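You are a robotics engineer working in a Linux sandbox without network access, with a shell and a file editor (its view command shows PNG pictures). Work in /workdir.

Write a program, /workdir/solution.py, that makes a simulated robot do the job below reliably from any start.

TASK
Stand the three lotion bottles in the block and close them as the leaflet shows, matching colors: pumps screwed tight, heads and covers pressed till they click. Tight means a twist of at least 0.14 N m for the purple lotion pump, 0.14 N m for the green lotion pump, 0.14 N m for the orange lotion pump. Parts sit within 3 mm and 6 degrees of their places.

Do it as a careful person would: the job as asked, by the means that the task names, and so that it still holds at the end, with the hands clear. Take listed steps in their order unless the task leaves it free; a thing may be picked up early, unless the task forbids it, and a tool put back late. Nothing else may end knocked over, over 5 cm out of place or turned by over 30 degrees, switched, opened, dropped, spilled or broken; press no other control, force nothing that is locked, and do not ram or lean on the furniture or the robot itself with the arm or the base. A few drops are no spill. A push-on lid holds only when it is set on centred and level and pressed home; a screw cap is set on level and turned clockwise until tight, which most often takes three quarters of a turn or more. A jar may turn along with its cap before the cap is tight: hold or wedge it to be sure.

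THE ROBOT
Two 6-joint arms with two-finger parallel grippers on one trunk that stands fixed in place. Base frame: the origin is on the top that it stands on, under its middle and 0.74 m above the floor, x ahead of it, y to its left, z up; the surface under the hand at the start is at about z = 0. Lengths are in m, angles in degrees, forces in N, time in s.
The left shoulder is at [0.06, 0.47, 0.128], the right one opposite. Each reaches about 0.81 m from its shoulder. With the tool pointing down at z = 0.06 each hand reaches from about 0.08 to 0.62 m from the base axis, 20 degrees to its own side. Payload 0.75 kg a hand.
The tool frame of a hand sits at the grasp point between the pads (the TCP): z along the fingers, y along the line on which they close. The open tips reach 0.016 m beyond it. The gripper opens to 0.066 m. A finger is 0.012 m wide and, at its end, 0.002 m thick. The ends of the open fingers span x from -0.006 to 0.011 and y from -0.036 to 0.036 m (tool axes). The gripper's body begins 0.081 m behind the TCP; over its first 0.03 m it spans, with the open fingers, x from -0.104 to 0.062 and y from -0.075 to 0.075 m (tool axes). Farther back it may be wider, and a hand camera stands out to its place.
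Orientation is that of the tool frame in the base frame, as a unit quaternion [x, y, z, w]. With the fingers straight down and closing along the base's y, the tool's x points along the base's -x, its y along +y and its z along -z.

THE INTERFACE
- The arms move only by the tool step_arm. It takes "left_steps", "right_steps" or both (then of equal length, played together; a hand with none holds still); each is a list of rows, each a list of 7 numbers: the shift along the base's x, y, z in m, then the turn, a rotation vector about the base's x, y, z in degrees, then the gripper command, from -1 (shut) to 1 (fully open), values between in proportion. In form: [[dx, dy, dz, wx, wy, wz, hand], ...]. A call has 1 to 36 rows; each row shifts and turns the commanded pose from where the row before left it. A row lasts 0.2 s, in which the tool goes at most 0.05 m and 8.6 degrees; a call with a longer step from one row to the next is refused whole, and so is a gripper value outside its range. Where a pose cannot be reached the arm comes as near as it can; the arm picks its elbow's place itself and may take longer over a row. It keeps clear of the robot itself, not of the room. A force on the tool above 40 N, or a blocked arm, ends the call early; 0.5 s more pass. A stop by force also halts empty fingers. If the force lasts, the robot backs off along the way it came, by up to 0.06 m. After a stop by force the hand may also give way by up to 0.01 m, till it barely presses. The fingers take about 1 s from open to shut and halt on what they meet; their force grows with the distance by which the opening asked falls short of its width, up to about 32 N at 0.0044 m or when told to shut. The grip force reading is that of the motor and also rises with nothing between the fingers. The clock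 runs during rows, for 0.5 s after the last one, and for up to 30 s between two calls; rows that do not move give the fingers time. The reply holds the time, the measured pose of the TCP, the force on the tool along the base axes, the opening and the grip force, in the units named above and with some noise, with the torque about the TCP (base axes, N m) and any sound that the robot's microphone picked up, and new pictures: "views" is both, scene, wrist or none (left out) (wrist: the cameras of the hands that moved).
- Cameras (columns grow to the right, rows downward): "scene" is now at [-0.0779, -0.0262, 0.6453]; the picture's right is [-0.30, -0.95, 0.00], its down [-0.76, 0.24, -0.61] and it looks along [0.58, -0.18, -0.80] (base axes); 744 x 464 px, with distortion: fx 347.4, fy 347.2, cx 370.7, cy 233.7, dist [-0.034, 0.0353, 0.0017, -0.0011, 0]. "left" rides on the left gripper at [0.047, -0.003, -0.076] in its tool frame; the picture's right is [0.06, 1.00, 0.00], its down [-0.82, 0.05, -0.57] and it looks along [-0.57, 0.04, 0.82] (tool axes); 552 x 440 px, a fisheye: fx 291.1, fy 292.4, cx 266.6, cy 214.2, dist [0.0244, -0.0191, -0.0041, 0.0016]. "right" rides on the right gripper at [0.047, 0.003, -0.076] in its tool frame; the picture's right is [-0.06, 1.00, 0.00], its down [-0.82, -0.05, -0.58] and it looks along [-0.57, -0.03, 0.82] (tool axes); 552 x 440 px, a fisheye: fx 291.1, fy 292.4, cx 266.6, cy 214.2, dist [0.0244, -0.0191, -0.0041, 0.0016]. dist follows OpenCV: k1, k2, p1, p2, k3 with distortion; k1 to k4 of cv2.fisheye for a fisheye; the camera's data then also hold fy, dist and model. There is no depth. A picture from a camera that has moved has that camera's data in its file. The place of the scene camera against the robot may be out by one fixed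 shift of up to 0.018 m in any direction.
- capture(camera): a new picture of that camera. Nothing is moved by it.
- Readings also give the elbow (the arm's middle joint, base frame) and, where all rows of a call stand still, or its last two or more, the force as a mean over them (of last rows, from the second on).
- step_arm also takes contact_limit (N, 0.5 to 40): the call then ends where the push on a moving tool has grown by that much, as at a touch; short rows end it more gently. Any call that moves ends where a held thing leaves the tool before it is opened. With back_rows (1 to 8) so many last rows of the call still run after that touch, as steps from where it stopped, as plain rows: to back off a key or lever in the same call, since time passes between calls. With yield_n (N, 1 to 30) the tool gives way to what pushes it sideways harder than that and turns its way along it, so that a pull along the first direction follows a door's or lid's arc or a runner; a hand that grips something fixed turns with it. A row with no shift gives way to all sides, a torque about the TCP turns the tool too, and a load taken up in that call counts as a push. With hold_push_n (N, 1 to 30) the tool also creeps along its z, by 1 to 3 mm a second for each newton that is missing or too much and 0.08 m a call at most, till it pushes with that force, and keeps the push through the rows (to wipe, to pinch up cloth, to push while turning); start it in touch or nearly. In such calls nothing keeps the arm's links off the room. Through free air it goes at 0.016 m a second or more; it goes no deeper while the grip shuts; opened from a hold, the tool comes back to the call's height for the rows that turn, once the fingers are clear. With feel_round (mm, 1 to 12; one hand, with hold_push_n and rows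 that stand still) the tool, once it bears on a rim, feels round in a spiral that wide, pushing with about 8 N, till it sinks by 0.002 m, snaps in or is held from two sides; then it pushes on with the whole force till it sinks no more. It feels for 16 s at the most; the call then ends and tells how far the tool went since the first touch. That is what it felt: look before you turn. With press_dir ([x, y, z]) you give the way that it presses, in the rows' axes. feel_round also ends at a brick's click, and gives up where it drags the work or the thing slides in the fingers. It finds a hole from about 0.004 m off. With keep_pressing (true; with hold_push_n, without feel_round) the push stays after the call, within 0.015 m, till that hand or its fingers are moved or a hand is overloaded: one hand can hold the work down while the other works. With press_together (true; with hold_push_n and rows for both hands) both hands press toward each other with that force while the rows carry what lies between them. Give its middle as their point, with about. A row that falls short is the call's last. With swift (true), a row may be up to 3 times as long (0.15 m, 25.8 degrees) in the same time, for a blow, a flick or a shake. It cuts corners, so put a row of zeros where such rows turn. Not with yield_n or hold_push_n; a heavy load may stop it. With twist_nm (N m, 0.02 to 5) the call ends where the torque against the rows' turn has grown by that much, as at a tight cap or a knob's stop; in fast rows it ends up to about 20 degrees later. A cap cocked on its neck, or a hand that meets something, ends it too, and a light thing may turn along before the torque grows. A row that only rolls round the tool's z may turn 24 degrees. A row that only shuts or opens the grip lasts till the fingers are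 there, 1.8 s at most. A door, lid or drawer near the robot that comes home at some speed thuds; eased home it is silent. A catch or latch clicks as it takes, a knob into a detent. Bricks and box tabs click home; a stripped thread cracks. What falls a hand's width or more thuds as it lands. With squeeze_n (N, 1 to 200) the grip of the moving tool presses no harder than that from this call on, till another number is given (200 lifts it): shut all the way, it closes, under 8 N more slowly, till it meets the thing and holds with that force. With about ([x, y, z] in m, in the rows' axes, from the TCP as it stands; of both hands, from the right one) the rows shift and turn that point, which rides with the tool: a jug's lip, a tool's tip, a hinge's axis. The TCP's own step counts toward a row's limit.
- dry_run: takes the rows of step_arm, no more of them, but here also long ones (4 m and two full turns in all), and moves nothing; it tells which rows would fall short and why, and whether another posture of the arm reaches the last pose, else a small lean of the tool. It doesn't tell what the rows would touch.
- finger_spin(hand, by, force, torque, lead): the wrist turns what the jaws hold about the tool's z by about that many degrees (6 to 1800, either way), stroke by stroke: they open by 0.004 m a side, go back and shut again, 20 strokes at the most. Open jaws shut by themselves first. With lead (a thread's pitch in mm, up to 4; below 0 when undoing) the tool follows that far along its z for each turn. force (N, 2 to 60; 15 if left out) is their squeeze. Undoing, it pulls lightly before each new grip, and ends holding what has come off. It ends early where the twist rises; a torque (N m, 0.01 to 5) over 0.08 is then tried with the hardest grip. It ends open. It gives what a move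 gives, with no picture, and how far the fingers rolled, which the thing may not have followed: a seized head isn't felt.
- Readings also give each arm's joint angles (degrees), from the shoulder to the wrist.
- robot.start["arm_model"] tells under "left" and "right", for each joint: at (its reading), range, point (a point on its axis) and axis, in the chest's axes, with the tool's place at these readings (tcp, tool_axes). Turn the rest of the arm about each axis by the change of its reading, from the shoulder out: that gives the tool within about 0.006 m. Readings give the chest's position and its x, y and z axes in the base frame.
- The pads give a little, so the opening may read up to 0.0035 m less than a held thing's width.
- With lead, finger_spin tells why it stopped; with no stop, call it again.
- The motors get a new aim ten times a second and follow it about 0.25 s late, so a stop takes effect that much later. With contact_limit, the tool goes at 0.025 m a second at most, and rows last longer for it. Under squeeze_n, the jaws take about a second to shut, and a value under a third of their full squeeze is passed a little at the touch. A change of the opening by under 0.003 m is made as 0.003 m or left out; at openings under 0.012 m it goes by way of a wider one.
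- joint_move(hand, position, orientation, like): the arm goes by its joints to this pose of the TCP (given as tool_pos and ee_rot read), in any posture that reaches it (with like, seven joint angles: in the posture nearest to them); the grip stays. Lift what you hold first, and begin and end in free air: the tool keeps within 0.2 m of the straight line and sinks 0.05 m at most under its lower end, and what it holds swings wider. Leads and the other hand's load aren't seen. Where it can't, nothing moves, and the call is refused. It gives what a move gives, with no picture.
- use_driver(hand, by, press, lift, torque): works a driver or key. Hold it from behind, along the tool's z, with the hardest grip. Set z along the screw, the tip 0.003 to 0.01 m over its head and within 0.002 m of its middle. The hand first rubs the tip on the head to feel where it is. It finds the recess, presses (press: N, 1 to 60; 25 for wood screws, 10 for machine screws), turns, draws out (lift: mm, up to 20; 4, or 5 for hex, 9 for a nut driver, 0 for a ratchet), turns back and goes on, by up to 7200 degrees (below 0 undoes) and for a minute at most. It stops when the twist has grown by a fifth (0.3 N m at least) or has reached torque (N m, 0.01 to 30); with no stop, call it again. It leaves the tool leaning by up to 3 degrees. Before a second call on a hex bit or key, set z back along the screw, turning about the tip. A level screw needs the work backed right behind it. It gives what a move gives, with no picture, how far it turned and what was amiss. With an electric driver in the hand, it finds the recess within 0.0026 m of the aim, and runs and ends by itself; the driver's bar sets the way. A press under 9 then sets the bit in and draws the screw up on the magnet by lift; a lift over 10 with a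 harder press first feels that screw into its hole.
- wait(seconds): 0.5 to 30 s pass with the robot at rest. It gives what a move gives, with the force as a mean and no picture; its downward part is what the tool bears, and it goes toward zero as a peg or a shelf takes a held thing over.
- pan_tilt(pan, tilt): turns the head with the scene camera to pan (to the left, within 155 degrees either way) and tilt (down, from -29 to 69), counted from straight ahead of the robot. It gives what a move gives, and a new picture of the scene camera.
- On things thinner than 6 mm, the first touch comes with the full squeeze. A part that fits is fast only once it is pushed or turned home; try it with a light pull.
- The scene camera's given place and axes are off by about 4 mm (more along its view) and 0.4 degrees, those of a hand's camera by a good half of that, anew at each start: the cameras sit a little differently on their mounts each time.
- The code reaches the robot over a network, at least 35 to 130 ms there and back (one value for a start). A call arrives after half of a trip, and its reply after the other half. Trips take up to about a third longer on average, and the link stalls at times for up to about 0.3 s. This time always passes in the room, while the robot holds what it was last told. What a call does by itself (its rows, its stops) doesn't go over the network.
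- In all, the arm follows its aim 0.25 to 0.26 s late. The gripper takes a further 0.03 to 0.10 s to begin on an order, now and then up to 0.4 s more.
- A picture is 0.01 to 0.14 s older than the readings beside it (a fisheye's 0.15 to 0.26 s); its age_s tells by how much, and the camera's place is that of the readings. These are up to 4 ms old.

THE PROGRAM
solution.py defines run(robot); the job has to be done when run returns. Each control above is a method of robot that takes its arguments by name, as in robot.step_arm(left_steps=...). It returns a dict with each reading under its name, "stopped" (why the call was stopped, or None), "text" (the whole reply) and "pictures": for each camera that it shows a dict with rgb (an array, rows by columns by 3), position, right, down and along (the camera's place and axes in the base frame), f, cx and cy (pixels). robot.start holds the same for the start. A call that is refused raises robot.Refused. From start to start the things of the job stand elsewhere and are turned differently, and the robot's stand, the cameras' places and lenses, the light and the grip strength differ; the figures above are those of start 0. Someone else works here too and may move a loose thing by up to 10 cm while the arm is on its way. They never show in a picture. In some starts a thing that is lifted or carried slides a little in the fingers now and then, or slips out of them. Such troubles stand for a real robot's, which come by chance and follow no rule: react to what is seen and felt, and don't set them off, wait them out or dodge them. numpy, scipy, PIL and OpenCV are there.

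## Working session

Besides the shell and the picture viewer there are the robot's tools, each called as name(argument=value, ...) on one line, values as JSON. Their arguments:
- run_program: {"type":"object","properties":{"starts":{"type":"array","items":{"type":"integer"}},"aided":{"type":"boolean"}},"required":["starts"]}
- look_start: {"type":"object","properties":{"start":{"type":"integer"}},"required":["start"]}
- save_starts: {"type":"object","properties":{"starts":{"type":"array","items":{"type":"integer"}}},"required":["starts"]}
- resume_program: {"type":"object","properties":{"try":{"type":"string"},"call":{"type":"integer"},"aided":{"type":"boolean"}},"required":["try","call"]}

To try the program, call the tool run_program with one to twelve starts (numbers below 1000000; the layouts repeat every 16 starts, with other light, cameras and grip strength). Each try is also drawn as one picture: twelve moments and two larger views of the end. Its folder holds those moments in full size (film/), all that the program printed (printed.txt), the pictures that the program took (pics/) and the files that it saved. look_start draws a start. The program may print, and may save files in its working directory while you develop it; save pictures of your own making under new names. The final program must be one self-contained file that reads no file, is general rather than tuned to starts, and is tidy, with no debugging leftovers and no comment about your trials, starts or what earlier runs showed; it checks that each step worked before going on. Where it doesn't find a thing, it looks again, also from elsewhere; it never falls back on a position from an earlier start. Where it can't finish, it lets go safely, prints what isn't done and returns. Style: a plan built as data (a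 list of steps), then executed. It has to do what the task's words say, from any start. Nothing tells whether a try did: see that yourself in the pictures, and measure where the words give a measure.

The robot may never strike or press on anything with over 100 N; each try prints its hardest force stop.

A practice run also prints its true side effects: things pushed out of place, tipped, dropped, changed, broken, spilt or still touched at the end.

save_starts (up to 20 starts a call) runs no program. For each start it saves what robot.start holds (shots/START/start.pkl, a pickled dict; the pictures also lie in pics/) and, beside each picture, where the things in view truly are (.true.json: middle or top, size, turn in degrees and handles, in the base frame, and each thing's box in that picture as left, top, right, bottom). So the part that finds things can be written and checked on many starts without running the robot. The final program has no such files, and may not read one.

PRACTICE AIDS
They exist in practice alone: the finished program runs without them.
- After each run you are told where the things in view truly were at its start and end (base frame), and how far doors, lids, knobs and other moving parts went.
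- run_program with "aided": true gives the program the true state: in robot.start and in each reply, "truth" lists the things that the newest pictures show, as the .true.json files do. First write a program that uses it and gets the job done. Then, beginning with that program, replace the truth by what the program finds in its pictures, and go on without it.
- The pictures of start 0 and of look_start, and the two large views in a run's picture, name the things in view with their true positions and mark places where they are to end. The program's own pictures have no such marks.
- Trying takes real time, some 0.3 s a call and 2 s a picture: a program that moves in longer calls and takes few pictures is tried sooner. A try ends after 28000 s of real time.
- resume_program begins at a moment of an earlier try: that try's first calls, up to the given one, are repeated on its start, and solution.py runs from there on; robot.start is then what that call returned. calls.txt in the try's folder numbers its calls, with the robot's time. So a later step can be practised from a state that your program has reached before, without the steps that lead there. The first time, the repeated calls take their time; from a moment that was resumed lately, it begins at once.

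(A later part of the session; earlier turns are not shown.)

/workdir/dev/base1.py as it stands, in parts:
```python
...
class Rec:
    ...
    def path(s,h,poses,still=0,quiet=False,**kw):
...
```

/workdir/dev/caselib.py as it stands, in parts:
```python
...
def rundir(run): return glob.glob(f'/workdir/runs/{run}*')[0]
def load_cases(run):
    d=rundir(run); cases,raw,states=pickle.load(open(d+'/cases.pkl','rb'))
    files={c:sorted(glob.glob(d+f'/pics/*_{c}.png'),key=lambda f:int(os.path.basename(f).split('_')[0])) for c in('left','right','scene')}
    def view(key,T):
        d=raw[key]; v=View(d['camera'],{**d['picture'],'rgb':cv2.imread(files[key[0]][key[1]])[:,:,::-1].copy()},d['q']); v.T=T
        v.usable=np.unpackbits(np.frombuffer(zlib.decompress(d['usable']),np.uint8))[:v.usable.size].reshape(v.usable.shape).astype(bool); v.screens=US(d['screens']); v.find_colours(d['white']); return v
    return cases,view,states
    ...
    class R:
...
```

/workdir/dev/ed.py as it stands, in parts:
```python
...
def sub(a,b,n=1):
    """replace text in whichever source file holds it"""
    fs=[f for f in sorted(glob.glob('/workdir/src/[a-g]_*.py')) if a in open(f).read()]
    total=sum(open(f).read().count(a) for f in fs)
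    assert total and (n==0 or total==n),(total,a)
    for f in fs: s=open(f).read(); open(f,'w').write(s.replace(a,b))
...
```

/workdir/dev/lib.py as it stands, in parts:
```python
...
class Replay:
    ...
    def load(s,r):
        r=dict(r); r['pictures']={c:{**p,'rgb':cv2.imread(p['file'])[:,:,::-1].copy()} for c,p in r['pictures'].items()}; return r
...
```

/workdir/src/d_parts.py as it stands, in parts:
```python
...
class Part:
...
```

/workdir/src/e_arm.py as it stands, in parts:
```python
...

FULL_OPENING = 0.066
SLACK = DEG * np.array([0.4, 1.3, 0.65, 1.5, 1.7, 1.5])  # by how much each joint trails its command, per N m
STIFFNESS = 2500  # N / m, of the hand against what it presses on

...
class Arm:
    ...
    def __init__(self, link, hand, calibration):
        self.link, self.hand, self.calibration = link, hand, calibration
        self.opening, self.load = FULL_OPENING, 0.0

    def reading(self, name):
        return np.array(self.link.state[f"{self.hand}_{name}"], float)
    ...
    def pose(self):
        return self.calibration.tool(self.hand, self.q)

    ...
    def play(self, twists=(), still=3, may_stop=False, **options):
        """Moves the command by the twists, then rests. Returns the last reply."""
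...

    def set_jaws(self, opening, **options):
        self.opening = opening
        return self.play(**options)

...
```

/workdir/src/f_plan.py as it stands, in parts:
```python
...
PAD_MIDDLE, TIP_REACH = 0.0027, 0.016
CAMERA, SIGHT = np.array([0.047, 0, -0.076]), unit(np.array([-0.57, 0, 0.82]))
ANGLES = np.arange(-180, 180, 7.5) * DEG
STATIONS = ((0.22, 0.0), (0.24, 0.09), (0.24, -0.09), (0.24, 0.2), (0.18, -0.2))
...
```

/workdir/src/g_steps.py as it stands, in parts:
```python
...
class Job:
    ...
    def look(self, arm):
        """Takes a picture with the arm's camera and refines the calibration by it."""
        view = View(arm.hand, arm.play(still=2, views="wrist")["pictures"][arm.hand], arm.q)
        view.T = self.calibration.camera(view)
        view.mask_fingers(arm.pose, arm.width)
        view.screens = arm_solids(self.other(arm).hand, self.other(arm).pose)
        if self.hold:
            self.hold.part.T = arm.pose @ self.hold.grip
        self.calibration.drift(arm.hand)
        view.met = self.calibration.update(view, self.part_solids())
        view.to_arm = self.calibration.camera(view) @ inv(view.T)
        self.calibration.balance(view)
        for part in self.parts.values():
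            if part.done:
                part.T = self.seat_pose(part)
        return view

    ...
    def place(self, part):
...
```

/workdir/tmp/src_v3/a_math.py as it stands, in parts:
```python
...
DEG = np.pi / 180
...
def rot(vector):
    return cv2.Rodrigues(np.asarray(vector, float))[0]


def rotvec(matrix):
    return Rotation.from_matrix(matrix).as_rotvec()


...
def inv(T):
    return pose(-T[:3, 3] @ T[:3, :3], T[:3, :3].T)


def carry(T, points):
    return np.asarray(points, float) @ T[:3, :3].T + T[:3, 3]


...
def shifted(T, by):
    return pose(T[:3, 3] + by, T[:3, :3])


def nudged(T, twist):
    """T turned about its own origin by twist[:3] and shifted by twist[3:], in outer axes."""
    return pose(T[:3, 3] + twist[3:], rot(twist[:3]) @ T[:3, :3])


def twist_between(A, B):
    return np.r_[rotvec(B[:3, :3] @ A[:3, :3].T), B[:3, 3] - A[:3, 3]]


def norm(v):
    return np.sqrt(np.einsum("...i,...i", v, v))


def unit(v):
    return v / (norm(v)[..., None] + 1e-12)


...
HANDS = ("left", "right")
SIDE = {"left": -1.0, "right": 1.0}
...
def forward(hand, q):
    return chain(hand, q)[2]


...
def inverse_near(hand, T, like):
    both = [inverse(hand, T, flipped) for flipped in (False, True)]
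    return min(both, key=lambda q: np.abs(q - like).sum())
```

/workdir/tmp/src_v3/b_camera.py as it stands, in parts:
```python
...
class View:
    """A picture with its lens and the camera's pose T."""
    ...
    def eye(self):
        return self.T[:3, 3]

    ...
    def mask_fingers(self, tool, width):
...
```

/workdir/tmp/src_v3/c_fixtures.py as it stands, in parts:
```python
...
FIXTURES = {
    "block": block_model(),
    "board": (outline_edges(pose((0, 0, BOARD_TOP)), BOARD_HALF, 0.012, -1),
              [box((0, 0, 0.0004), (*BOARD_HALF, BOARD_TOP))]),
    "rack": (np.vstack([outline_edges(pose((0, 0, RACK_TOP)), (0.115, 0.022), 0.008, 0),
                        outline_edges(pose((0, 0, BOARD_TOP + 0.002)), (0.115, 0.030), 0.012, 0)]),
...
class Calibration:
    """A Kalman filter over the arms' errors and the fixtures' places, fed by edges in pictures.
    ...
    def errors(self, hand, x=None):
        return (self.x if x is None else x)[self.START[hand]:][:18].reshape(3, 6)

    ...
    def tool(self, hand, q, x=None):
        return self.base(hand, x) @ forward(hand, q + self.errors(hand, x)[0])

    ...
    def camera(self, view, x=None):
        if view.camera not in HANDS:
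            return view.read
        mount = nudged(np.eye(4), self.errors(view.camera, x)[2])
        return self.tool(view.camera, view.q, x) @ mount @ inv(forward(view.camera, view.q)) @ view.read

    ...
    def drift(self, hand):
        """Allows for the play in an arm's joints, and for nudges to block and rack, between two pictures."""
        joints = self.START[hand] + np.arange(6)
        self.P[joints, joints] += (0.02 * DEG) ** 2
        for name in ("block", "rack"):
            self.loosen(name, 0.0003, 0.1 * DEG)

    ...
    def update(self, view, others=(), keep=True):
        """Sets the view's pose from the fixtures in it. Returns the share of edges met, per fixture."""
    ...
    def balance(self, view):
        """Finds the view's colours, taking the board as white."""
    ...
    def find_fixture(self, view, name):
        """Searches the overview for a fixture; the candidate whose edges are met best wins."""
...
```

```bash
cd /workdir/dev && cat t37.py; sed -n 1,200p lib.py | head -80; cat t19.py | head -30; python3 t37.py 024_start16:264 024_start16:267 024_start16:269 024_start16:271 024_start25:249 2>&1 | tail; ls ../runs | tail -20
```

```text
"""t37.py RUN:CALL ... : crops of the fits made at these calls (start pose, result)"""
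from caselib import *
ims=[]
for a in sys.argv[1:]:
    run,call=a.split(':')[:2]; cases,view,_=load_cases(run)
    sel=[c for c in cases if c['call']==int(call) and all(w in (c['what'],c['kind'],c['colour']) for w in a.split(':')[2:])]
    for c in sel[:2]:
        part=Part(c['colour'],c['kind']); v=view(*c['views'][0]); S=US(c['solids'])
        for T in (None,c['result'][0]) if c is sel[0] else (c['result'][0],):
            im,px=crop(v,c['T'][:3,3],.04,260)
            if T is not None:
                for e in outline(part,T,v,S): cv2.circle(im,tuple((px(e[:3])*4).round().astype(int)),4,(0,0,255) if e[9] else (255,255,0) if e[10] else (0,255,255),-1,cv2.LINE_AA,2)
                text(im,'%s %s q%.2f'%(call,c['kind'],c['result'][1]))
            ims.append(im)
sheet([ims[i:i+6] for i in range(0,len(ims),6)])
import sys,os,pickle,json,time,glob,io,contextlib,copy
for f in sorted(glob.glob('/workdir/src/[a-g]_*.py')): exec(compile(open(f).read(),f,'exec'),globals())
np.set_printoptions(precision=2,suppress=True,linewidth=200)
class End(BaseException): pass
class Replay:
    class Refused(Exception): pass
    def __init__(s,run,stop=10**9):
        s.dir=run if run[0]=='/' else '/workdir/runs/'+run; s.log=pickle.load(open(s.dir+'/log.pkl','rb')); s.i=0; s.stop=stop
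        files={c:sorted(glob.glob(s.dir+f'/pics/*_{c}.png'),key=lambda f:int(os.path.basename(f).split('_')[0])) for c in('left','right','scene')}
        for n,kw,r in s.log:
            for c,p in r.get('pictures',{}).items(): p['file']=files[c].pop(0)
        s.start=s.load(s.log[0][2]); s.truth={}; s.note(s.start)
    def note(s,r):
        for t in r.get('truth') or []: s.truth[t['name']]=t
    def load(s,r):
        r=dict(r); r['pictures']={c:{**p,'rgb':cv2.imread(p['file'])[:,:,::-1].copy()} for c,p in r['pictures'].items()}; return r
    def __getattr__(s,name):
        if name.startswith('__'): raise AttributeError(name)
        def f(**kw):
            s.i+=1
            if s.i>=len(s.log) or s.i>s.stop: raise End('end')
            n,k,r=s.log[s.i]
            if n!=name or set(k)!=set(kw): raise End(f'diverged at {s.i}: {n} {list(k)} vs {name} {list(kw)}')
            if 'refused' in r: raise s.Refused(r['refused'])
            s.note(r); return s.load(r)
        return f
def survey_run(s): return glob.glob(f'/workdir/runs/01[89]_start{s}')[0]
def survey_views(s):
    """calibration, views and truth from the recorded survey"""
    R=Replay(survey_run(s)); cache=f'/workdir/tmp/cal{s}.pkl'; views=[]
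    for n,kw,r in R.log[1:]:
        R.note(r)
        for c,p in R.load(r)['pictures'].items():
            q=None if c=='scene' else inverse(c,pose(r[c+'_tool_pos'],Rotation.from_quat(r[c+'_ee_rot']).as_matrix()))
            v=View(c,p,q); views.append(v)
            if q is not None: v.mask_fingers(forward(c,q),r[c+'_gripper_width'])
    cal=Calibration()
    if not os.path.exists(cache):
        cal.balance(views[0])
        for n in FIXTURES: cal.find_fixture(views[0],n)
        for v in views[1:]: cal.update(v)
        for v in views: cal.update(v,keep=False)
        pickle.dump((cal.x,cal.P,cal.found,[(v.T,v.aligned) for v in views]),open(cache,'wb'))
    cal.x,cal.P,cal.found,Ts=pickle.load(open(cache,'rb'))
    for v,(T,a) in zip(views,Ts): v.T,v.aligned=T,a; cal.balance(v)
    t=R.truth['capping block']; M=cal.place('block')@inv(flat_pose((*t['centre'][:2],(t['yaw']+90)*DEG)))
    b=R.truth['white prep board']; shift=cal.place('board')[:3,3]-[*b['centre'][:2],0]
    truth={n:{**t,'c':np.array(t['centre'])+shift} for n,t in R.truth.items()}
    return cal,views,truth
def tname(colour,kind): return colour+{'bottle':' lotion bottle','pump':' lotion pump','head':' pump head','cover':' pump cover'}[kind]
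def crop(v,p,half=.035,size=140,img=None):
    u=v.project(np.array(p,float)); k=size/(2*half*v.pixels_per_metre(np.array(p,float)))
    M=np.array([[k,0,size/2-k*u[0]],[0,k,size/2-k*u[1]]]); img=v.image[:,:,::-1].astype(np.uint8) if img is None else img
    return cv2.warpAffine(img,M,(size,size),flags=cv2.INTER_CUBIC),lambda P:v.project(P)@M[:,:2].T+M[:,2]
def sheet(rows,out='/workdir/tmp/m1.png'):
    w=max(sum(a.shape[1] for a in r) for r in rows if r)
    cv2.imwrite(out,np.vstack([np.pad(np.hstack(r),((0,2),(0,w-sum(a.shape[1] for a in r)),(0,0))) for r in rows if r]))
def text(a,t,y=12): cv2.putText(a,str(t),(2,y),0,.4,(0,0,0),3); cv2.putText(a,str(t),(2,y),0,.4,(0,255,255),1); return a
PAL=[(200,80,0),(0,140,255),(0,160,0),(0,0,220),(180,0,180),(100,100,100),(200,200,0),(0,90,130)]
def plot(series,title='',size=(520,400)):
    """series: (x,y,colour index,marker)"""
    W,H=size; img=np.full((H,W,3),255,np.uint8); xs=np.concatenate([s[0] for s in series]); ys=np.concatenate([s[1] for s in series])
    if not len(xs): return img
    x0,x1,y0,y1=xs.min(),xs.max()+1e-9,ys.min(),ys.max()+1e-9
    f=lambda x,y:(int(45+(x-x0)/(x1-x0)*(W-55)),int(H-20-(y-y0)/(y1-y0)*(H-40)))
    def ticks(a,b):
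        st=10**np.floor(np.log10((b-a)/4)); st*=max(k for k in(1,2,5) if k*st<=(b-a)/4); return np.arange(np.ceil(a/st),b/st)*st
    for t in ticks(x0,x1): cv2.line(img,f(t,y0),f(t,y1),(220,220,220)); cv2.putText(img,'%.3g'%t,(f(t,y0)[0]-10,H-5),0,.35,(0,0,0))
    for t in ticks(y0,y1): cv2.line(img,f(x0,t),f(x1,t),(220,220,220) if abs(t)>1e-9 else (120,120,120)); cv2.putText(img,'%.3g'%t,(2,f(x0,t)[1]+3),0,.35,(0,0,0))
    for x,y,c,m in series:
        for a,b in zip(x,y): cv2.circle(img,f(a,b),2,PAL[c%8],-1) if m=='.' else cv2.drawMarker(img,f(a,b),PAL[c%8],cv2.MARKER_TILTED_CROSS,10,2)
    cv2.putText(img,title,(60,14),0,.5,(0,0,0)); return img
from lib import *
def draw_part(v,p,solids,size=140,half=None):
    a,pr=crop(v,p.middle,half or p.shape.radius*1.3,size); E=outline(p,p.T,v,solids)
    for u,e in zip(pr(E[:,:3]),E): cv2.circle(a,(int(u[0]*8),int(u[1]*8)),6,(255,255,0) if e[9] else (0,255,255) if e[10] else (0,0,255),-1,cv2.LINE_AA,3)
    return a
if __name__=='__main__':
  for s in map(int,sys.argv[1:]):
    cal,views,truth=survey_views(s); sol=cal.solids(); t=time.time()
    parts=[Part(c,k) for k in SHAPES for c in COLOURS]; find_parts(parts,views,sol); out=[]
    for p in parts:
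        if p.T is None: out.append(f'{p} MISSING'); continue
        o=sol+[x for q in parts if q is not p for x in q.solids]; m=orient(p,views,o); tr=truth[tname(p.colour,p.kind)]
        c=carry(p.T,[0,0,{'bottle':.0075,'pump':-.01975}.get(p.kind,0)]); tilt=np.arccos(p.T[2,2])/DEG; e=(c-tr['c'])*1e3
        lab='' if p.kind!='bottle' or tr['tilt'] else ' y%.0f'%(wrap(np.arctan2(p.T[1,0],p.T[0,0])-(tr['yaw']+90)*DEG)/DEG)
        out.append(f"{p.colour[0]}{p.kind[0]} q{p.quality:.2f} m{m:.1f} e{norm(e):.0f} t{tilt-tr['tilt']:.0f}{lab}"+('!!!' if norm(e)>5 or abs(tilt-tr['tilt'])>10 else ''))
    print(s,'%.0fs'%(time.time()-t),' | '.join(out),flush=True); pickle.dump([(p.colour,p.kind,p.T) for p in parts],open(f'../tmp/parts{s}.pkl','wb'))
019_start10
019_start11
019_start12
019_start13
019_start14
019_start15
019_start4
019_start5
019_start6
019_start8
019_start9
020_start13
021_start13
022_start13
023_start0
023_start13
024_start16
024_start18
024_start19
024_start25
```

View /workdir/tmp/m1.png

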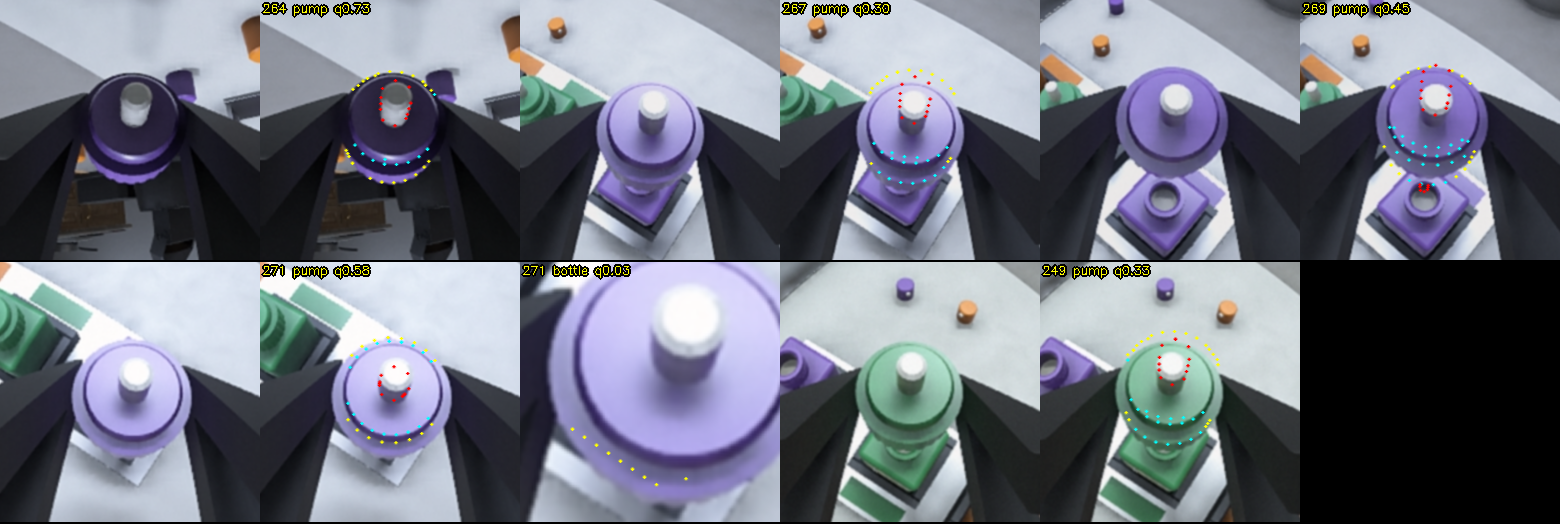

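```bash
cd /workdir/dev && cat > t42.py <<'E'
from caselib import *
run=sys.argv[1]; cases,view,_=load_cases(run); log=pickle.load(open(rundir(run)+'/log.pkl','rb'))
for call in map(int,sys.argv[2:]):
    c=[c for c in cases if c['call']==call and c['what']=='fit_from'][0]; v=view(*c['views'][0]); r=log[call][2]; h=v.camera
    Tr=pose(r[h+'_tool_pos'],Rotation.from_quat(r[h+'_ee_rot']).as_matrix())
    print(call,'part in cam',(inv(v.T)@c['T'])[:3,3]*1e3,'res',(inv(v.T)@c['result'][0])[:3,3]*1e3,'cam in read tool',(inv(Tr)@v.read)[:3,3]*1e3,rotvec((inv(Tr)@v.read)[:3,:3])/DEG,'fwd-read',twist_between(forward(h,v.q),Tr)*[57,57,57,1e3,1e3,1e3],v.picture.get('age_s'),v.centre,v.focal)
E
python3 t42.py 024_start16 264 267 269 271; python3 t42.py 024_start25 246 249
```

```text
Traceback (most recent call last):
  File "/workdir/dev/t42.py", line 6, in <module>
    print(call,'part in cam',(inv(v.T)@c['T'])[:3,3]*1e3,'res',(inv(v.T)@c['result'][0])[:3,3]*1e3,'cam in read tool',(inv(Tr)@v.read)[:3,3]*1e3,rotvec((inv(Tr)@v.read)[:3,:3])/DEG,'fwd-read',twist_between(forward(h,v.q),Tr)*[57,57,57,1e3,1e3,1e3],v.picture.get('age_s'),v.centre,v.focal)
                                                                                                                                                                                                                                                        ^^^^^^^^^
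AttributeError: 'View' object has no attribute 'picture'
Traceback (most recent call last):
  File "/workdir/dev/t42.py", line 6, in <module>
    print(call,'part in cam',(inv(v.T)@c['T'])[:3,3]*1e3,'res',(inv(v.T)@c['result'][0])[:3,3]*1e3,'cam in read tool',(inv(Tr)@v.read)[:3,3]*1e3,rotvec((inv(Tr)@v.read)[:3,:3])/DEG,'fwd-read',twist_between(forward(h,v.q),Tr)*[57,57,57,1e3,1e3,1e3],v.picture.get('age_s'),v.centre,v.focal)
                                                                                                                                                                                                                                                        ^^^^^^^^^
AttributeError: 'View' object has no attribute 'picture'
```

```bash
cd /workdir/dev && sed -i "s/v.picture.get('age_s'),//" t42.py; python3 t42.py 024_start16 264 267 269 271; python3 t42.py 024_start25 246 249
```

```text
264 part in cam [ -0.74 -11.57  94.56] res [ -0.56 -11.62  94.87] cam in read tool [ 48.37  -2.83 -75.45] [-28.18 -26.37  83.58] fwd-read [-0.  0. -0. -0. -0.  0.] [266.6 214.2] [291.1 292.4]
267 part in cam [ -0.   -13.91  93.44] res [ -0.08 -14.    93.46] cam in read tool [ 45.61  -2.96 -75.55] [-28.03 -26.45  83.56] fwd-read [ 0. -0. -0.  0. -0. -0.] [266.6 214.2] [291.1 292.4]
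269 part in cam [ -0.61 -10.05  97.5 ] res [ -0.5  -10.38  97.28] cam in read tool [ 45.75  -2.86 -75.82] [-28.12 -26.41  83.58] fwd-read [-0. -0.  0. -0.  0.  0.] [266.6 214.2] [291.1 292.4]
271 part in cam [ -0.52 -15.29 103.81] res [ -0.46 -15.46 104.13] cam in read tool [ 45.81  -2.91 -75.21] [-28.14 -26.36  83.6 ] fwd-read [-0.  0. -0. -0. -0.  0.] [266.6 214.2] [291.1 292.4]
246 part in cam [ -1.48 -11.98  99.69] res [ -1.28 -11.96  99.43] cam in read tool [ 48.25  -2.43 -75.54] [-27.94 -26.57  83.66] fwd-read [-0.  0.  0. -0. -0.  0.] [266.6 214.2] [291.1 292.4]
249 part in cam [ -0.58 -13.73  97.99] res [ -0.57 -14.15  97.98] cam in read tool [ 45.87  -3.34 -75.46] [-28.08 -26.39  83.64] fwd-read [ 0. -0. -0.  0. -0. -0.] [266.6 214.2] [291.1 292.4]
```

```bash
cd /workdir/dev && cat > t43.py <<'E'
from caselib import *
for run in sys.argv[1:]:
    log=pickle.load(open(rundir(run)+'/log.pkl','rb'))
    for h in HANDS:
        A=[];B=[];Rs=[];Rt=[]
        for n,kw,r in log:
            p=r.get('pictures',{}).get(h)
            if p is None: continue
            Tr=pose(r[h+'_tool_pos'],Rotation.from_quat(r[h+'_ee_rot']).as_matrix())
            A.append(np.c_[Tr[:3,:3],np.eye(3)]); B.append(np.array(p['position'])-Tr[:3,3])
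            u,_,vt=np.linalg.svd(np.array([p['right'],p['down'],p['along']],float).T); Rs.append(Tr[:3,:3].T@u@vt); Rt.append(Tr[:3,:3])
        A=np.vstack(A);B=np.concatenate(B)
        x=np.linalg.lstsq(A,B,rcond=None)[0]; x0=np.linalg.lstsq(A[:,:3],B,rcond=None)[0]
        M=Rotation.from_matrix(Rs).mean().as_matrix(); W=np.array([rotvec(R@M.T) for R in Rs])
        A2=np.vstack([np.c_[np.eye(3),R.T] for R in Rt]); w=np.linalg.lstsq(A2,W.ravel(),rcond=None)[0]
        print(run,h,len(Rs),'tool',x[:3]*1e3,'base',x[3:]*1e3,'rms %.2f (rigid %.2f)'%((B-A@x).std()*1e3,(B-A[:,:3]@x0).std()*1e3),'rot sd',W.std(0)/DEG,'base rot',w[3:]/DEG,rotvec(M)/DEG)
E
python3 t43.py 024_start16 024_start18 024_start19 024_start25 023_start0 023_start13 019_start5
```

```text
024_start16 left 103 tool [ 47.01  -2.84 -75.78] base [ 0.83  0.54 -1.11] rms 0.15 (rigid 0.39) rot sd [0.06 0.06 0.05] base rot [0.04 0.02 0.07] [-28.08 -26.43  83.59]
024_start16 right 107 tool [ 47.01   2.81 -75.68] base [-0.18 -0.31 -0.19] rms 0.16 (rigid 0.20) rot sd [0.06 0.07 0.05] base rot [0.05 0.03 0.02] [-26.9  -28.51  90.18]
024_start18 left 105 tool [ 47.02  -2.8  -75.69] base [-0.94  0.57 -1.12] rms 0.16 (rigid 0.66) rot sd [0.05 0.06 0.04] base rot [ 0.03  0.   -0.1 ] [-28.06 -26.48  83.72]
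024_start18 right 89 tool [ 46.99   2.8  -75.71] base [ 0.38 -0.03 -0.2 ] rms 0.16 (rigid 0.24) rot sd [0.05 0.05 0.05] base rot [ 0.03 -0.   -0.09] [-26.85 -28.56  90.31]
024_start19 left 101 tool [ 47.01  -2.83 -75.73] base [ 0.29  0.82 -0.95] rms 0.17 (rigid 0.48) rot sd [0.06 0.05 0.04] base rot [-0.05  0.   -0.04] [-28.08 -26.46  83.64]
024_start19 right 53 tool [ 47.05   2.85 -75.52] base [ 0.14 -0.31  0.06] rms 0.17 (rigid 0.24) rot sd [0.05 0.05 0.04] base rot [-0.04  0.    0.  ] [-26.86 -28.53  90.23]
024_start25 left 119 tool [ 47.    -2.81 -75.68] base [ 0.94  0.2  -0.95] rms 0.16 (rigid 0.47) rot sd [0.05 0.05 0.04] base rot [ 0.02  0.02 -0.03] [-28.07 -26.46  83.66]
024_start25 right 91 tool [ 47.02   2.8  -75.54] base [-0.33 -0.24 -0.02] rms 0.16 (rigid 0.20) rot sd [0.05 0.05 0.04] base rot [ 0.02  0.01 -0.03] [-26.87 -28.54  90.24]
023_start0 left 97 tool [ 47.02  -2.83 -75.71] base [ 0.67  0.81 -1.06] rms 0.16 (rigid 0.41) rot sd [0.08 0.09 0.04] base rot [-0.06  0.08 -0.04] [-28.07 -26.46  83.64]
023_start0 right 91 tool [ 47.04   2.83 -75.79] base [-0.09 -0.37 -0.28] rms 0.16 (rigid 0.23) rot sd [0.08 0.08 0.04] base rot [-0.05  0.08 -0.05] [-26.87 -28.53  90.24]
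023_start13 left 79 tool [ 47.    -2.84 -75.6 ] base [ 0.82  0.03 -0.73] rms 0.17 (rigid 0.44) rot sd [0.05 0.05 0.05] base rot [ 0.03 -0.02 -0.04] [-28.08 -26.44  83.66]
023_start13 right 70 tool [ 47.04   2.85 -75.64] base [-0.28 -0.13 -0.13] rms 0.16 (rigid 0.19) rot sd [0.05 0.06 0.05] base rot [ 0.03 -0.03 -0.02] [-26.87 -28.56  90.23]
019_start5 left 9 tool [ 47.09  -2.92 -75.79] base [ 1.12  0.16 -1.25] rms 0.12 (rigid 0.53) rot sd [0.05 0.05 0.03] base rot [ 0.03 -0.05 -0.12] [-28.07 -26.47  83.75]
019_start5 right 9 tool [ 47.11   2.83 -76.03] base [-0.33 -0.2  -0.53] rms 0.12 (rigid 0.19) rot sd [0.08 0.07 0.04] base rot [ 0.01 -0.05 -0.24] [-26.87 -28.58  90.33]
```

```bash
cd /workdir && cp -r src tmp/src_v4 && cat dev/ed.py && cd dev && cat > t44.py <<'E'
from caselib import *
MOUNT={'left':pose((.047,-.00282,-.0757),rot(np.array([-28.07,-26.46,83.66])*DEG)),'right':pose((.047,.00282,-.0757),rot(np.array([-26.87,-28.54,90.24])*DEG))}
def cam2(self,view,x=None):
    if view.camera not in HANDS: return view.read
    return self.tool(view.camera,view.q,x)@nudged(np.eye(4),self.errors(view.camera,x)[2])@MOUNT[view.camera]
def cam1(self,view,x=None):
    if view.camera not in HANDS: return view.read
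    return self.tool(view.camera,view.q,x)@nudged(np.eye(4),self.errors(view.camera,x)[2])@inv(forward(view.camera,view.q))@view.read
run=sys.argv[1]; N=int(sys.argv[2]); R=Replay(os.path.basename(rundir(run))); _,_,states=pickle.load(open(rundir(run)+'/cases.pkl','rb'))
for name,cam in (('old',cam1),('rigid',cam2)):
    Calibration.camera=cam; cal=Calibration(); E=[]; k=0
    for i,(n,kw,r) in enumerate(R.log[1:N],1):
        if 'refused' in r or not r.get('pictures'): continue
        st=[s for s in states if s[0]<=i]; others=[s for c,kk,T,d in (st[-1][5] if st else []) if T is not None for s in Part(c,kk,T).solids]
        for c,p in R.load(r)['pictures'].items():
            q=None if c=='scene' else inverse_near(c,pose(r[c+'_tool_pos'],Rotation.from_quat(r[c+'_ee_rot']).as_matrix()),np.array(r[c+'_joint angles'])[[0,1,3,4,5,6]]*DEG)
            v=View(c,p,q)
            if q is None:
                if not cal.found:
                    cal.balance(v)
                    for f in FIXTURES: cal.find_fixture(v,f)
                continue
            v.T=cal.camera(v); v.mask_fingers(cal.tool(c,q),r[c+'_gripper_width']); cal.drift(c); T0=cal.camera(v); b0=cal.place('block'); met=cal.update(v,others); k+=1
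            if v.aligned and st and len(met['block'])>60:
                P=pose((0,0,.1)); E.append((inv(T0)@b0@P)[:3,3]-(inv(v.T)@cal.place('block')@P)[:3,3])
    E=np.array(E)*1e3; print(run,name,len(E),'block-in-camera prediction rms',np.sqrt((E**2).mean(0)),'90%%: %.2f max %.2f'%(np.percentile(norm(E),90),norm(E).max()),'mount',cal.errors('left')[2][3:]*1e3,cal.errors('right')[2][3:]*1e3)
E
(python3 t44.py 024_start19 700 & python3 t44.py 024_start25 700; wait)
```

```text
import glob
def sub(a,b,n=1):
    """replace text in whichever source file holds it"""
    fs=[f for f in sorted(glob.glob('/workdir/src/[a-g]_*.py')) if a in open(f).read()]
    total=sum(open(f).read().count(a) for f in fs)
    assert total and (n==0 or total==n),(total,a)
    for f in fs: s=open(f).read(); open(f,'w').write(s.replace(a,b))
def between(a,z,b):
    """replace from the start of a up to (not including) z"""
    fs=[f for f in sorted(glob.glob('/workdir/src/[a-g]_*.py')) if a in open(f).read()]; assert len(fs)==1,(fs,a)
    s=open(fs[0]).read(); assert s.count(a)==1,a; i=s.index(a); j=s.index(z,i+1) if z else len(s); open(fs[0],'w').write(s[:i]+b+s[j:])
024_start19 old 93 block-in-camera prediction rms [0.28 0.23 0.21] 90%: 0.61 max 0.92 mount [ 3.55 -1.1   0.19] [ 0.06  1.52 -2.6 ]
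024_start19 rigid 93 block-in-camera prediction rms [0.3  0.3  0.23] 90%: 0.64 max 1.20 mount [ 3.57 -1.11  0.07] [ 0.1   1.57 -2.67]
024_start25 old 96 block-in-camera prediction rms [0.2  0.2  0.17] 90%: 0.47 max 0.85 mount [ 1.72  1.47 -2.26] [-2.3   0.43 -0.89]
024_start25 rigid 97 block-in-camera prediction rms [0.29 0.29 0.19] 90%: 0.72 max 1.13 mount [ 1.74  1.44 -2.22] [-2.24  0.39 -0.87]
```

```bash
cd /workdir && python3 - <<'E'
import sys; sys.path.insert(0,'dev')
from ed import *
sub('''        self.opening, self.load = FULL_OPENING, 0.0

    def reading''','''        self.opening, self.load, self.camera_shifts = FULL_OPENING, 0.0, []

    def reading''')
sub('''    def set_jaws(self''','''    def take_picture(self):
        """A view from the hand's camera, its place freed of the steady shift between camera and tool readings."""
        view = View(self.hand, self.play(still=2, views="wrist")["pictures"][self.hand], self.q)
        self.camera_shifts.append(view.eye - carry(forward(self.hand, view.q), CAMERA + 0.0028 * SIDE[self.hand] * Y))
        view.read = shifted(view.read, -np.mean(self.camera_shifts, 0))
        view.T = self.calibration.camera(view)
        view.mask_fingers(self.pose, self.width)
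        return view

    def set_jaws(self''')
sub('''        view = View(arm.hand, arm.play(still=2, views="wrist")["pictures"][arm.hand], arm.q)
        view.T = self.calibration.camera(view)
        view.mask_fingers(arm.pose, arm.width)
''','''        view = arm.take_picture()
''')
sub('''CAMERA, SIGHT = np.array([0.047, 0, -0.076]), unit(np.array([-0.57, 0, 0.82]))
''','')
sub('''FULL_OPENING = 0.066
''','''FULL_OPENING = 0.066
CAMERA, SIGHT = np.array([0.047, 0, -0.0757]), unit(np.array([-0.57, 0, 0.82]))  # in tool axes
''')
E
for r in runs/02[1-4]*; do echo $r; grep " hold " $r/dbg.txt | awk '{q=substr($5,2)+0; if (q<0.62 || $0 ~ /\[-?[2-9]\./ || $0 ~ / -?[2-9]\.[0-9]/) print}' | cut -c1-120; done
```

```text
runs/021_start13
runs/022_start13
runs/023_start0
117 hold purple bottle q0.37 tool axes [0.3 0.4 -0.7][0.3 0.0 0.0] w40.7
117 hold purple bottle q0.38 tool axes [0.3 0.4 -0.8][0.4 0.0 0.0] w40.7
119 hold purple bottle q0.45 tool axes [0.5 0.1 0.1][0.3 0.5 0.0] w40.7
119 hold purple bottle q0.45 tool axes [0.6 0.1 0.1][0.3 0.5 0.0] w40.7
142 hold orange pump q0.54 tool axes [-0.1 0.0 0.3][-0.0 -0.3 -0.0] w28.4
142 hold orange pump q0.55 tool axes [-0.2 0.0 0.5][-0.0 -0.2 -0.0] w28.4
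144 hold orange pump q0.50 tool axes [-0.1 0.1 0.4][-0.1 0.1 -0.0] w28.4
144 hold orange pump q0.50 tool axes [-0.2 0.1 0.7][-0.1 0.2 -0.0] w28.4
327 hold purple pump q0.47 tool axes [-0.8 -0.1 0.3][-0.1 -0.3 -0.1] w28.4
327 hold purple pump q0.56 tool axes [-0.1 -0.0 6.7][-0.0 11.0 0.0] w28.4
runs/023_start13
67 hold purple bottle q0.53 tool axes [-0.2 -0.3 -0.2][-0.6 0.8 0.0] w40.6
67 hold purple bottle q0.53 tool axes [-0.2 -0.3 -0.2][-0.6 0.9 0.0] w40.6
70 hold purple bottle q0.43 tool axes [0.7 0.5 -1.0][0.5 -0.5 -0.0] w40.6
70 hold purple bottle q0.42 tool axes [0.8 0.4 -1.2][0.5 -0.6 -0.0] w40.6
91 hold orange bottle q0.52 tool axes [0.3 0.5 0.0][0.5 0.3 0.1] w40.6
91 hold orange bottle q0.53 tool axes [0.3 0.6 0.0][0.5 0.4 0.1] w40.6
163 hold green bottle q0.53 tool axes [-0.2 0.5 -0.5][0.3 0.6 0.1] w40.6
163 hold green bottle q0.53 tool axes [-0.2 0.5 -0.5][0.3 0.7 0.1] w40.6
166 hold green bottle q0.59 tool axes [2.0 -0.2 0.4][-0.1 0.4 -0.0] w40.6
190 hold orange bottle q0.46 tool axes [-1.0 0.2 -0.3][0.4 0.4 -0.0] w40.6
190 hold orange bottle q0.46 tool axes [-1.0 0.3 -0.3][0.4 0.4 -0.0] w40.6
192 hold orange bottle q0.51 tool axes [-0.2 0.3 -0.0][-0.0 0.2 -0.0] w40.6
192 hold orange bottle q0.51 tool axes [-0.2 0.3 -0.0][-0.0 0.2 -0.0] w40.6
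215 hold orange pump q0.40 tool axes [-0.1 0.3 0.5][-0.2 -0.0 0.0] w29.4
215 hold orange pump q0.46 tool axes [-0.4 0.3 1.6][-0.2 0.1 0.0] w29.4
217 hold orange pump q0.47 tool axes [-0.6 0.2 0.6][0.1 -0.4 -0.0] w29.4
217 hold orange pump q0.46 tool axes [-0.7 0.1 1.0][0.0 -0.4 -0.0] w29.4
281 hold green pump q0.60 tool axes [-0.6 0.3 -0.1][-0.1 -0.1 -0.2] w29.4
283 hold green pump q0.52 tool axes [-0.3 0.1 0.4][-0.0 1.3 -0.0] w29.4
283 hold green pump q0.56 tool axes [-0.4 0.2 0.7][-0.0 2.2 -0.1] w29.4
346 hold purple pump q0.46 tool axes [0.0 0.2 -0.4][-0.1 -0.3 0.1] w29.0
346 hold purple pump q0.50 tool axes [0.1 0.2 -0.6][-0.1 -0.3 0.1] w29.0
397 hold purple head q0.54 tool axes [-0.4 0.2 -0.1][0.0 -0.3 0.0] w15.7
397 hold purple head q0.56 tool axes [-0.5 0.2 0.0][0.0 -0.9 0.0] w15.7
399 hold purple head q0.61 tool axes [-0.7 0.1 -0.2][0.0 -0.2 0.0] w15.7
434 hold orange head q0.52 tool axes [0.1 0.1 0.4][-0.0 -0.1 -0.0] w16.1
434 hold orange head q0.52 tool axes [0.0 0.1 0.6][-0.0 -0.1 -0.0] w16.1
470 hold green head q0.21 tool axes [0.1 0.0 0.1][0.0 -0.1 0.0] w16.1
470 hold green head q0.51 tool axes [-3.5 -0.0 4.5][0.0 -13.2 0.0] w16.1
472 hold green head q0.61 tool axes [-0.9 0.0 -0.6][-0.0 0.3 -0.0] w16.1
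494 hold purple cover q0.39 tool axes [-0.6 0.0 -0.7][-0.0 -1.9 0.0] w28.7
494 hold purple cover q0.43 tool axes [-3.8 0.1 2.4][-0.0 0.4 0.0] w28.7
562 hold green cover q0.43 tool axes [-0.2 0.1 -0.4][-0.1 -0.4 0.0] w29.4
562 hold green cover q0.45 tool axes [-0.0 0.1 -0.5][-0.1 -1.2 0.0] w29.4
564 hold green cover q0.44 tool axes [0.1 0.1 0.1][-0.0 -0.5 0.0] w29.4
564 hold green cover q0.45 tool axes [-0.0 0.1 0.2][-0.0 -1.0 0.0] w29.4
606 hold orange cover q0.26 tool axes [-0.2 0.1 0.1][-0.0 -0.4 -0.0] w29.0
606 hold orange cover q0.31 tool axes [-4.5 0.1 1.6][0.0 -13.2 0.0] w29.0
608 hold orange cover q0.58 tool axes [-0.0 0.1 0.3][-0.0 -0.5 -0.0] w29.0
629 hold purple cover q0.54 tool axes [-0.1 0.3 -0.1][-0.1 -0.4 0.0] w29.4
629 hold purple cover q0.53 tool axes [-0.1 0.3 -0.1][-0.0 -0.7 0.0] w29.4
631 hold purple cover q0.50 tool axes [-0.1 -0.2 -0.3][0.0 -0.4 -0.0] w29.4
631 hold purple cover q0.49 tool axes [-0.1 -0.2 -0.4][0.0 -0.6 -0.0] w29.4
runs/024_start16
66 hold green bottle q0.60 tool axes [-0.3 0.6 -0.3][0.9 0.6 -0.1] w40.7
68 hold green bottle q0.64 tool axes [-0.8 0.1 2.6][-0.4 -0.5 0.2] w40.7
118 hold purple bottle q0.54 tool axes [-0.1 0.6 -0.4][0.4 0.4 0.0] w40.7
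118 hold purple bottle q0.54 tool axes [-0.1 0.6 -0.4][0.4 0.4 0.1] w40.7
120 hold purple bottle q0.46 tool axes [1.1 0.2 -0.0][0.0 0.2 0.0] w40.7
120 hold purple bottle q0.47 tool axes [1.1 0.2 -0.0][0.0 0.2 0.0] w40.7
138 hold orange pump q0.48 tool axes [-0.2 0.1 0.2][-0.1 -0.2 -0.0] w28.5
138 hold orange pump q0.52 tool axes [-1.6 0.1 4.5][-0.2 1.1 0.0] w28.5
140 hold orange pump q0.52 tool axes [-0.1 0.3 0.2][-0.2 0.2 0.0] w28.5
140 hold orange pump q0.52 tool axes [-0.2 0.3 0.6][-0.2 0.3 0.0] w28.5
267 hold purple pump q0.30 tool axes [0.1 -0.1 0.1][-0.0 -0.4 -0.0] w28.5
267 hold purple pump q0.49 tool axes [-5.4 -0.0 0.7][-0.0 -10.0 -0.0] w28.5
269 hold purple pump q0.45 tool axes [0.4 0.1 0.0][0.0 0.1 0.0] w28.5
269 hold purple pump q0.64 tool axes [0.7 0.1 8.8][0.0 23.4 -0.0] w28.5
271 hold purple pump q0.58 tool axes [-0.0 0.1 0.4][0.1 0.3 0.0] w28.5
571 hold green head q0.49 tool axes [-0.2 0.1 -0.0][-0.0 0.1 0.0] w16.0
571 hold green head q0.50 tool axes [-0.4 0.1 -0.0][-0.0 0.8 0.0] w16.0
573 hold green head q0.47 tool axes [-0.2 0.1 -0.1][-0.0 -0.1 0.0] w16.0
573 hold green head q0.47 tool axes [-0.2 0.1 -0.1][-0.0 -0.4 0.0] w16.0
618 hold green cover q0.54 tool axes [0.1 0.0 0.0][-0.0 -0.4 0.0] w28.9
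618 hold green cover q0.56 tool axes [0.2 0.0 -0.0][-0.0 -0.6 0.0] w28.9
661 hold orange cover q0.48 tool axes [0.3 0.2 0.0][-0.0 -0.2 0.0] w28.5
661 hold orange cover q0.49 tool axes [-3.0 0.2 4.2][-0.0 11.1 0.0] w28.5
663 hold orange cover q0.60 tool axes [0.1 0.0 -0.3][0.0 -0.0 -0.0] w28.5
runs/024_start18
69 hold purple bottle q0.58 tool axes [0.5 0.5 -0.4][0.5 0.9 0.1] w40.4
71 hold purple bottle q0.40 tool axes [-0.3 -0.6 0.6][-0.6 -0.1 -0.0] w40.4
71 hold purple bottle q0.43 tool axes [-0.9 -0.7 1.3][-0.4 0.6 -0.0] w40.4
88 hold green bottle q0.50 tool axes [-0.4 0.3 -0.5][0.5 0.2 0.0] w40.4
88 hold green bottle q0.51 tool axes [-0.4 0.3 -0.5][0.5 0.2 0.0] w40.4
91 hold green bottle q0.50 tool axes [-1.1 -0.1 0.1][0.2 -1.3 -0.1] w40.4
91 hold green bottle q0.60 tool axes [-2.7 -0.6 1.1][-0.2 1.3 -0.2] w40.4
116 hold orange bottle q0.58 tool axes [-1.0 -0.2 0.3][0.2 0.7 -0.1] w40.4
140 hold orange pump q0.46 tool axes [-0.7 -0.1 0.5][0.2 -0.2 -0.0] w29.3
140 hold orange pump q0.48 tool axes [-1.0 -0.1 1.2][0.1 -0.1 -0.0] w29.3
142 hold orange pump q0.50 tool axes [-0.0 -0.2 0.5][0.0 0.1 -0.0] w29.3
142 hold orange pump q0.51 tool axes [-0.1 -0.2 0.9][0.0 0.4 -0.0] w29.3
287 hold green pump q0.00 tool axes [0.0 0.0 0.0][0.0 0.0 0.0] w2.5
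287 hold green pump q0.15 tool axes [-3.5 -0.0 -65.7][-0.0 -70.1 0.0] w2.5
289 hold green pump q0.00 tool axes [0.0 0.0 0.0][0.0 0.0 0.0] w2.5
289 hold green pump q0.14 tool axes [-4.5 -0.0 -60.7][-0.0 -69.6 0.1] w2.5
runs/024_start19
68 hold purple bottle q0.39 tool axes [0.3 0.4 -0.3][0.6 0.5 0.0] w40.4
68 hold purple bottle q0.39 tool axes [0.3 0.4 -0.3][0.6 0.5 0.0] w40.4
70 hold purple bottle q0.39 tool axes [0.7 0.2 0.1][0.2 0.4 0.0] w40.4
70 hold purple bottle q0.39 tool axes [0.7 0.2 0.1][0.2 0.4 0.1] w40.4
89 hold orange bottle q0.50 tool axes [-0.8 0.2 -0.1][0.5 0.5 -0.1] w40.4
89 hold orange bottle q0.54 tool axes [-1.6 0.5 0.4][0.3 2.3 -0.1] w40.4
91 hold orange bottle q0.60 tool axes [-0.5 0.1 0.5][0.0 1.4 -0.0] w40.4
111 hold green bottle q0.53 tool axes [-1.0 0.1 1.8][0.1 0.2 0.1] w40.6
111 hold green bottle q0.68 tool axes [5.7 -0.0 3.1][0.2 14.2 -0.4] w40.6
134 hold orange pump q0.50 tool axes [0.4 0.0 0.7][0.0 -0.8 0.0] w28.7
134 hold orange pump q0.55 tool axes [1.2 -0.1 6.2][-0.1 10.9 -0.0] w28.7
179 hold green pump q0.51 tool axes [-1.0 0.2 -0.4][-0.0 -0.0 -0.0] w29.1
179 hold green pump q0.55 tool axes [-1.4 0.2 -1.0][0.0 11.4 0.0] w29.1
204 hold green pump q0.41 tool axes [0.1 -0.0 0.0][-0.0 -0.3 -0.0] w28.7
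204 hold green pump q0.55 tool axes [-1.6 -0.1 5.0][-0.1 1.1 -0.1] w28.7
268 hold purple pump q0.61 tool axes [-0.3 0.3 -0.0][-0.0 -0.3 -0.2] w2.6
285 hold purple pump q0.36 tool axes [0.4 0.0 -0.1][0.1 0.1 0.0] w28.7
287 hold purple pump q0.46 tool axes [-0.3 0.1 0.1][0.1 -0.4 0.1] w28.7
287 hold purple pump q0.52 tool axes [-1.9 0.2 5.5][0.1 0.8 0.1] w28.7
332 hold green pump q0.61 tool axes [-1.6 0.0 0.3][0.0 0.1 0.0] w28.9
334 hold green pump q0.48 tool axes [-0.8 0.0 -0.4][0.1 -0.2 0.1] w28.5
334 hold green pump q0.55 tool axes [-1.1 -0.0 5.7][0.0 11.6 0.0] w28.5
382 hold purple head q0.40 tool axes [0.0 0.1 0.1][-0.0 -0.0 -0.0] w15.6
382 hold purple head q0.40 tool axes [-0.1 0.1 0.2][-0.0 -0.1 -0.0] w15.6
384 hold purple head q0.42 tool axes [-0.1 0.1 0.0][-0.0 -0.2 -0.0] w15.6
384 hold purple head q0.43 tool axes [-0.2 0.1 0.1][-0.0 -0.4 -0.0] w15.6
400 hold green head q0.42 tool axes [-0.4 0.1 0.1][-0.0 -0.2 0.0] w16.0
400 hold green head q0.52 tool axes [0.5 0.1 -0.5][-0.0 -9.6 -0.0] w16.0
402 hold green head q0.43 tool axes [-0.0 0.1 0.1][-0.0 -0.0 -0.0] w16.0
402 hold green head q0.42 tool axes [-0.1 0.1 0.2][-0.0 0.1 -0.0] w16.0
470 hold orange head q0.37 tool axes [0.5 0.1 0.4][-0.0 -0.0 -0.0] w15.9
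470 hold orange head q0.38 tool axes [0.5 0.1 0.4][-0.0 -0.1 -0.0] w15.9
520 hold purple cover q0.48 tool axes [-0.8 -0.1 -0.3][-0.0 -0.4 0.0] w28.6
520 hold purple cover q0.48 tool axes [-0.9 -0.1 -0.2][-0.0 -0.5 -0.0] w28.6
522 hold purple cover q0.42 tool axes [0.3 0.1 0.1][-0.0 0.2 -0.0] w28.6
522 hold purple cover q0.44 tool axes [0.3 0.1 0.1][-0.0 0.2 -0.0] w28.6
540 hold purple cover q0.34 tool axes [0.0 0.2 0.1][-0.0 -0.2 -0.0] w28.5
540 hold purple cover q0.34 tool axes [0.0 0.2 0.1][-0.0 -0.3 -0.0] w28.5
542 hold purple cover q0.45 tool axes [-0.3 0.2 -0.3][-0.0 -0.1 -0.0] w28.5
542 hold purple cover q0.44 tool axes [-0.3 0.2 -0.3][-0.0 -0.4 -0.0] w28.5
563 hold green cover q0.61 tool axes [0.4 -0.1 0.0][0.1 -0.6 -0.0] w29.0
runs/024_start25
61 hold green pump q0.58 tool axes [0.6 0.1 -0.4][0.0 -0.2 0.0] w5.4
63 hold green pump q0.57 tool axes [0.5 0.1 -0.3][0.0 -0.2 -0.0] w5.4
81 hold green bottle q0.51 tool axes [-0.3 0.3 -0.0][0.1 0.8 0.1] w40.8
81 hold green bottle q0.52 tool axes [-0.3 0.3 -0.0][0.1 0.9 0.1] w40.8
100 hold orange bottle q0.52 tool axes [-0.6 -0.4 -0.1][-0.4 0.4 -0.0] w40.8
100 hold orange bottle q0.53 tool axes [-0.7 -0.5 0.0][-0.3 0.5 -0.0] w40.8
103 hold orange bottle q0.12 tool axes [-0.2 0.1 0.3][0.0 -0.7 0.0] w40.8
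103 hold orange bottle q0.29 tool axes [-12.7 0.0 -5.0][-0.1 -46.2 0.1] w40.8
122 hold purple bottle q0.40 tool axes [0.4 0.2 0.0][0.2 1.0 -0.0] w40.8
122 hold purple bottle q0.49 tool axes [-5.7 0.0 -1.3][0.0 -10.5 -0.0] w40.8
125 hold purple bottle q0.35 tool axes [1.7 -0.0 0.6][-0.0 0.0 0.0] w40.8
125 hold purple bottle q0.41 tool axes [-2.8 0.0 -0.1][0.0 -10.9 0.0] w40.8
150 hold orange pump q0.61 tool axes [-0.3 -0.1 -0.1][0.0 -0.0 0.0] w29.2
152 hold orange pump q0.57 tool axes [-0.3 0.1 0.1][0.0 -0.6 0.0] w29.2
249 hold green pump q0.33 tool axes [0.3 -0.0 0.2][-0.0 -0.3 -0.0] w29.2
249 hold green pump q0.57 tool axes [-3.9 -0.2 1.3][-0.1 -2.0 -0.1] w29.2
298 hold purple pump q0.61 tool axes [-0.4 0.1 -0.3][0.1 -0.1 0.0] w28.9
360 hold purple head q0.46 tool axes [-0.1 0.1 0.1][-0.0 -0.3 0.0] w15.6
360 hold purple head q0.49 tool axes [-0.1 0.1 0.1][-0.0 -0.7 0.0] w15.6
362 hold purple head q0.48 tool axes [-0.1 0.1 0.0][-0.0 -0.2 0.0] w15.6
362 hold purple head q0.47 tool axes [-0.1 0.1 0.2][0.0 -0.5 -0.0] w15.6
380 hold orange head q0.43 tool axes [0.1 0.1 0.2][0.0 -0.2 -0.0] w15.6
380 hold orange head q0.43 tool axes [0.1 0.1 0.3][0.0 -0.5 -0.0] w15.6
382 hold orange head q0.61 tool axes [-0.3 0.1 -0.1][0.0 -0.1 0.0] w15.6
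631 hold green head q0.47 tool axes [-0.1 0.0 0.0][0.0 0.1 0.0] w16.0
631 hold green head q0.57 tool axes [-0.5 0.0 5.0][0.0 12.4 0.0] w16.0
654 hold orange cover q0.61 tool axes [-0.3 0.2 -1.0][-0.1 -1.1 0.1] w29.2
656 hold orange cover q0.55 tool axes [0.0 0.3 -0.2][-0.1 0.1 0.1] w29.2
675 hold green cover q0.51 tool axes [-0.2 0.2 0.3][-0.1 -1.6 0.1] w29.2
675 hold green cover q0.52 tool axes [-0.3 0.2 0.4][-0.1 -2.2 0.0] w29.2
740 hold purple cover q0.60 tool axes [-0.1 0.1 -0.1][0.0 0.1 0.0] w28.6grep: runs/021_start13/dbg.txt: No such file or directory
grep: runs/022_start13/dbg.txt: No such file or directory
```

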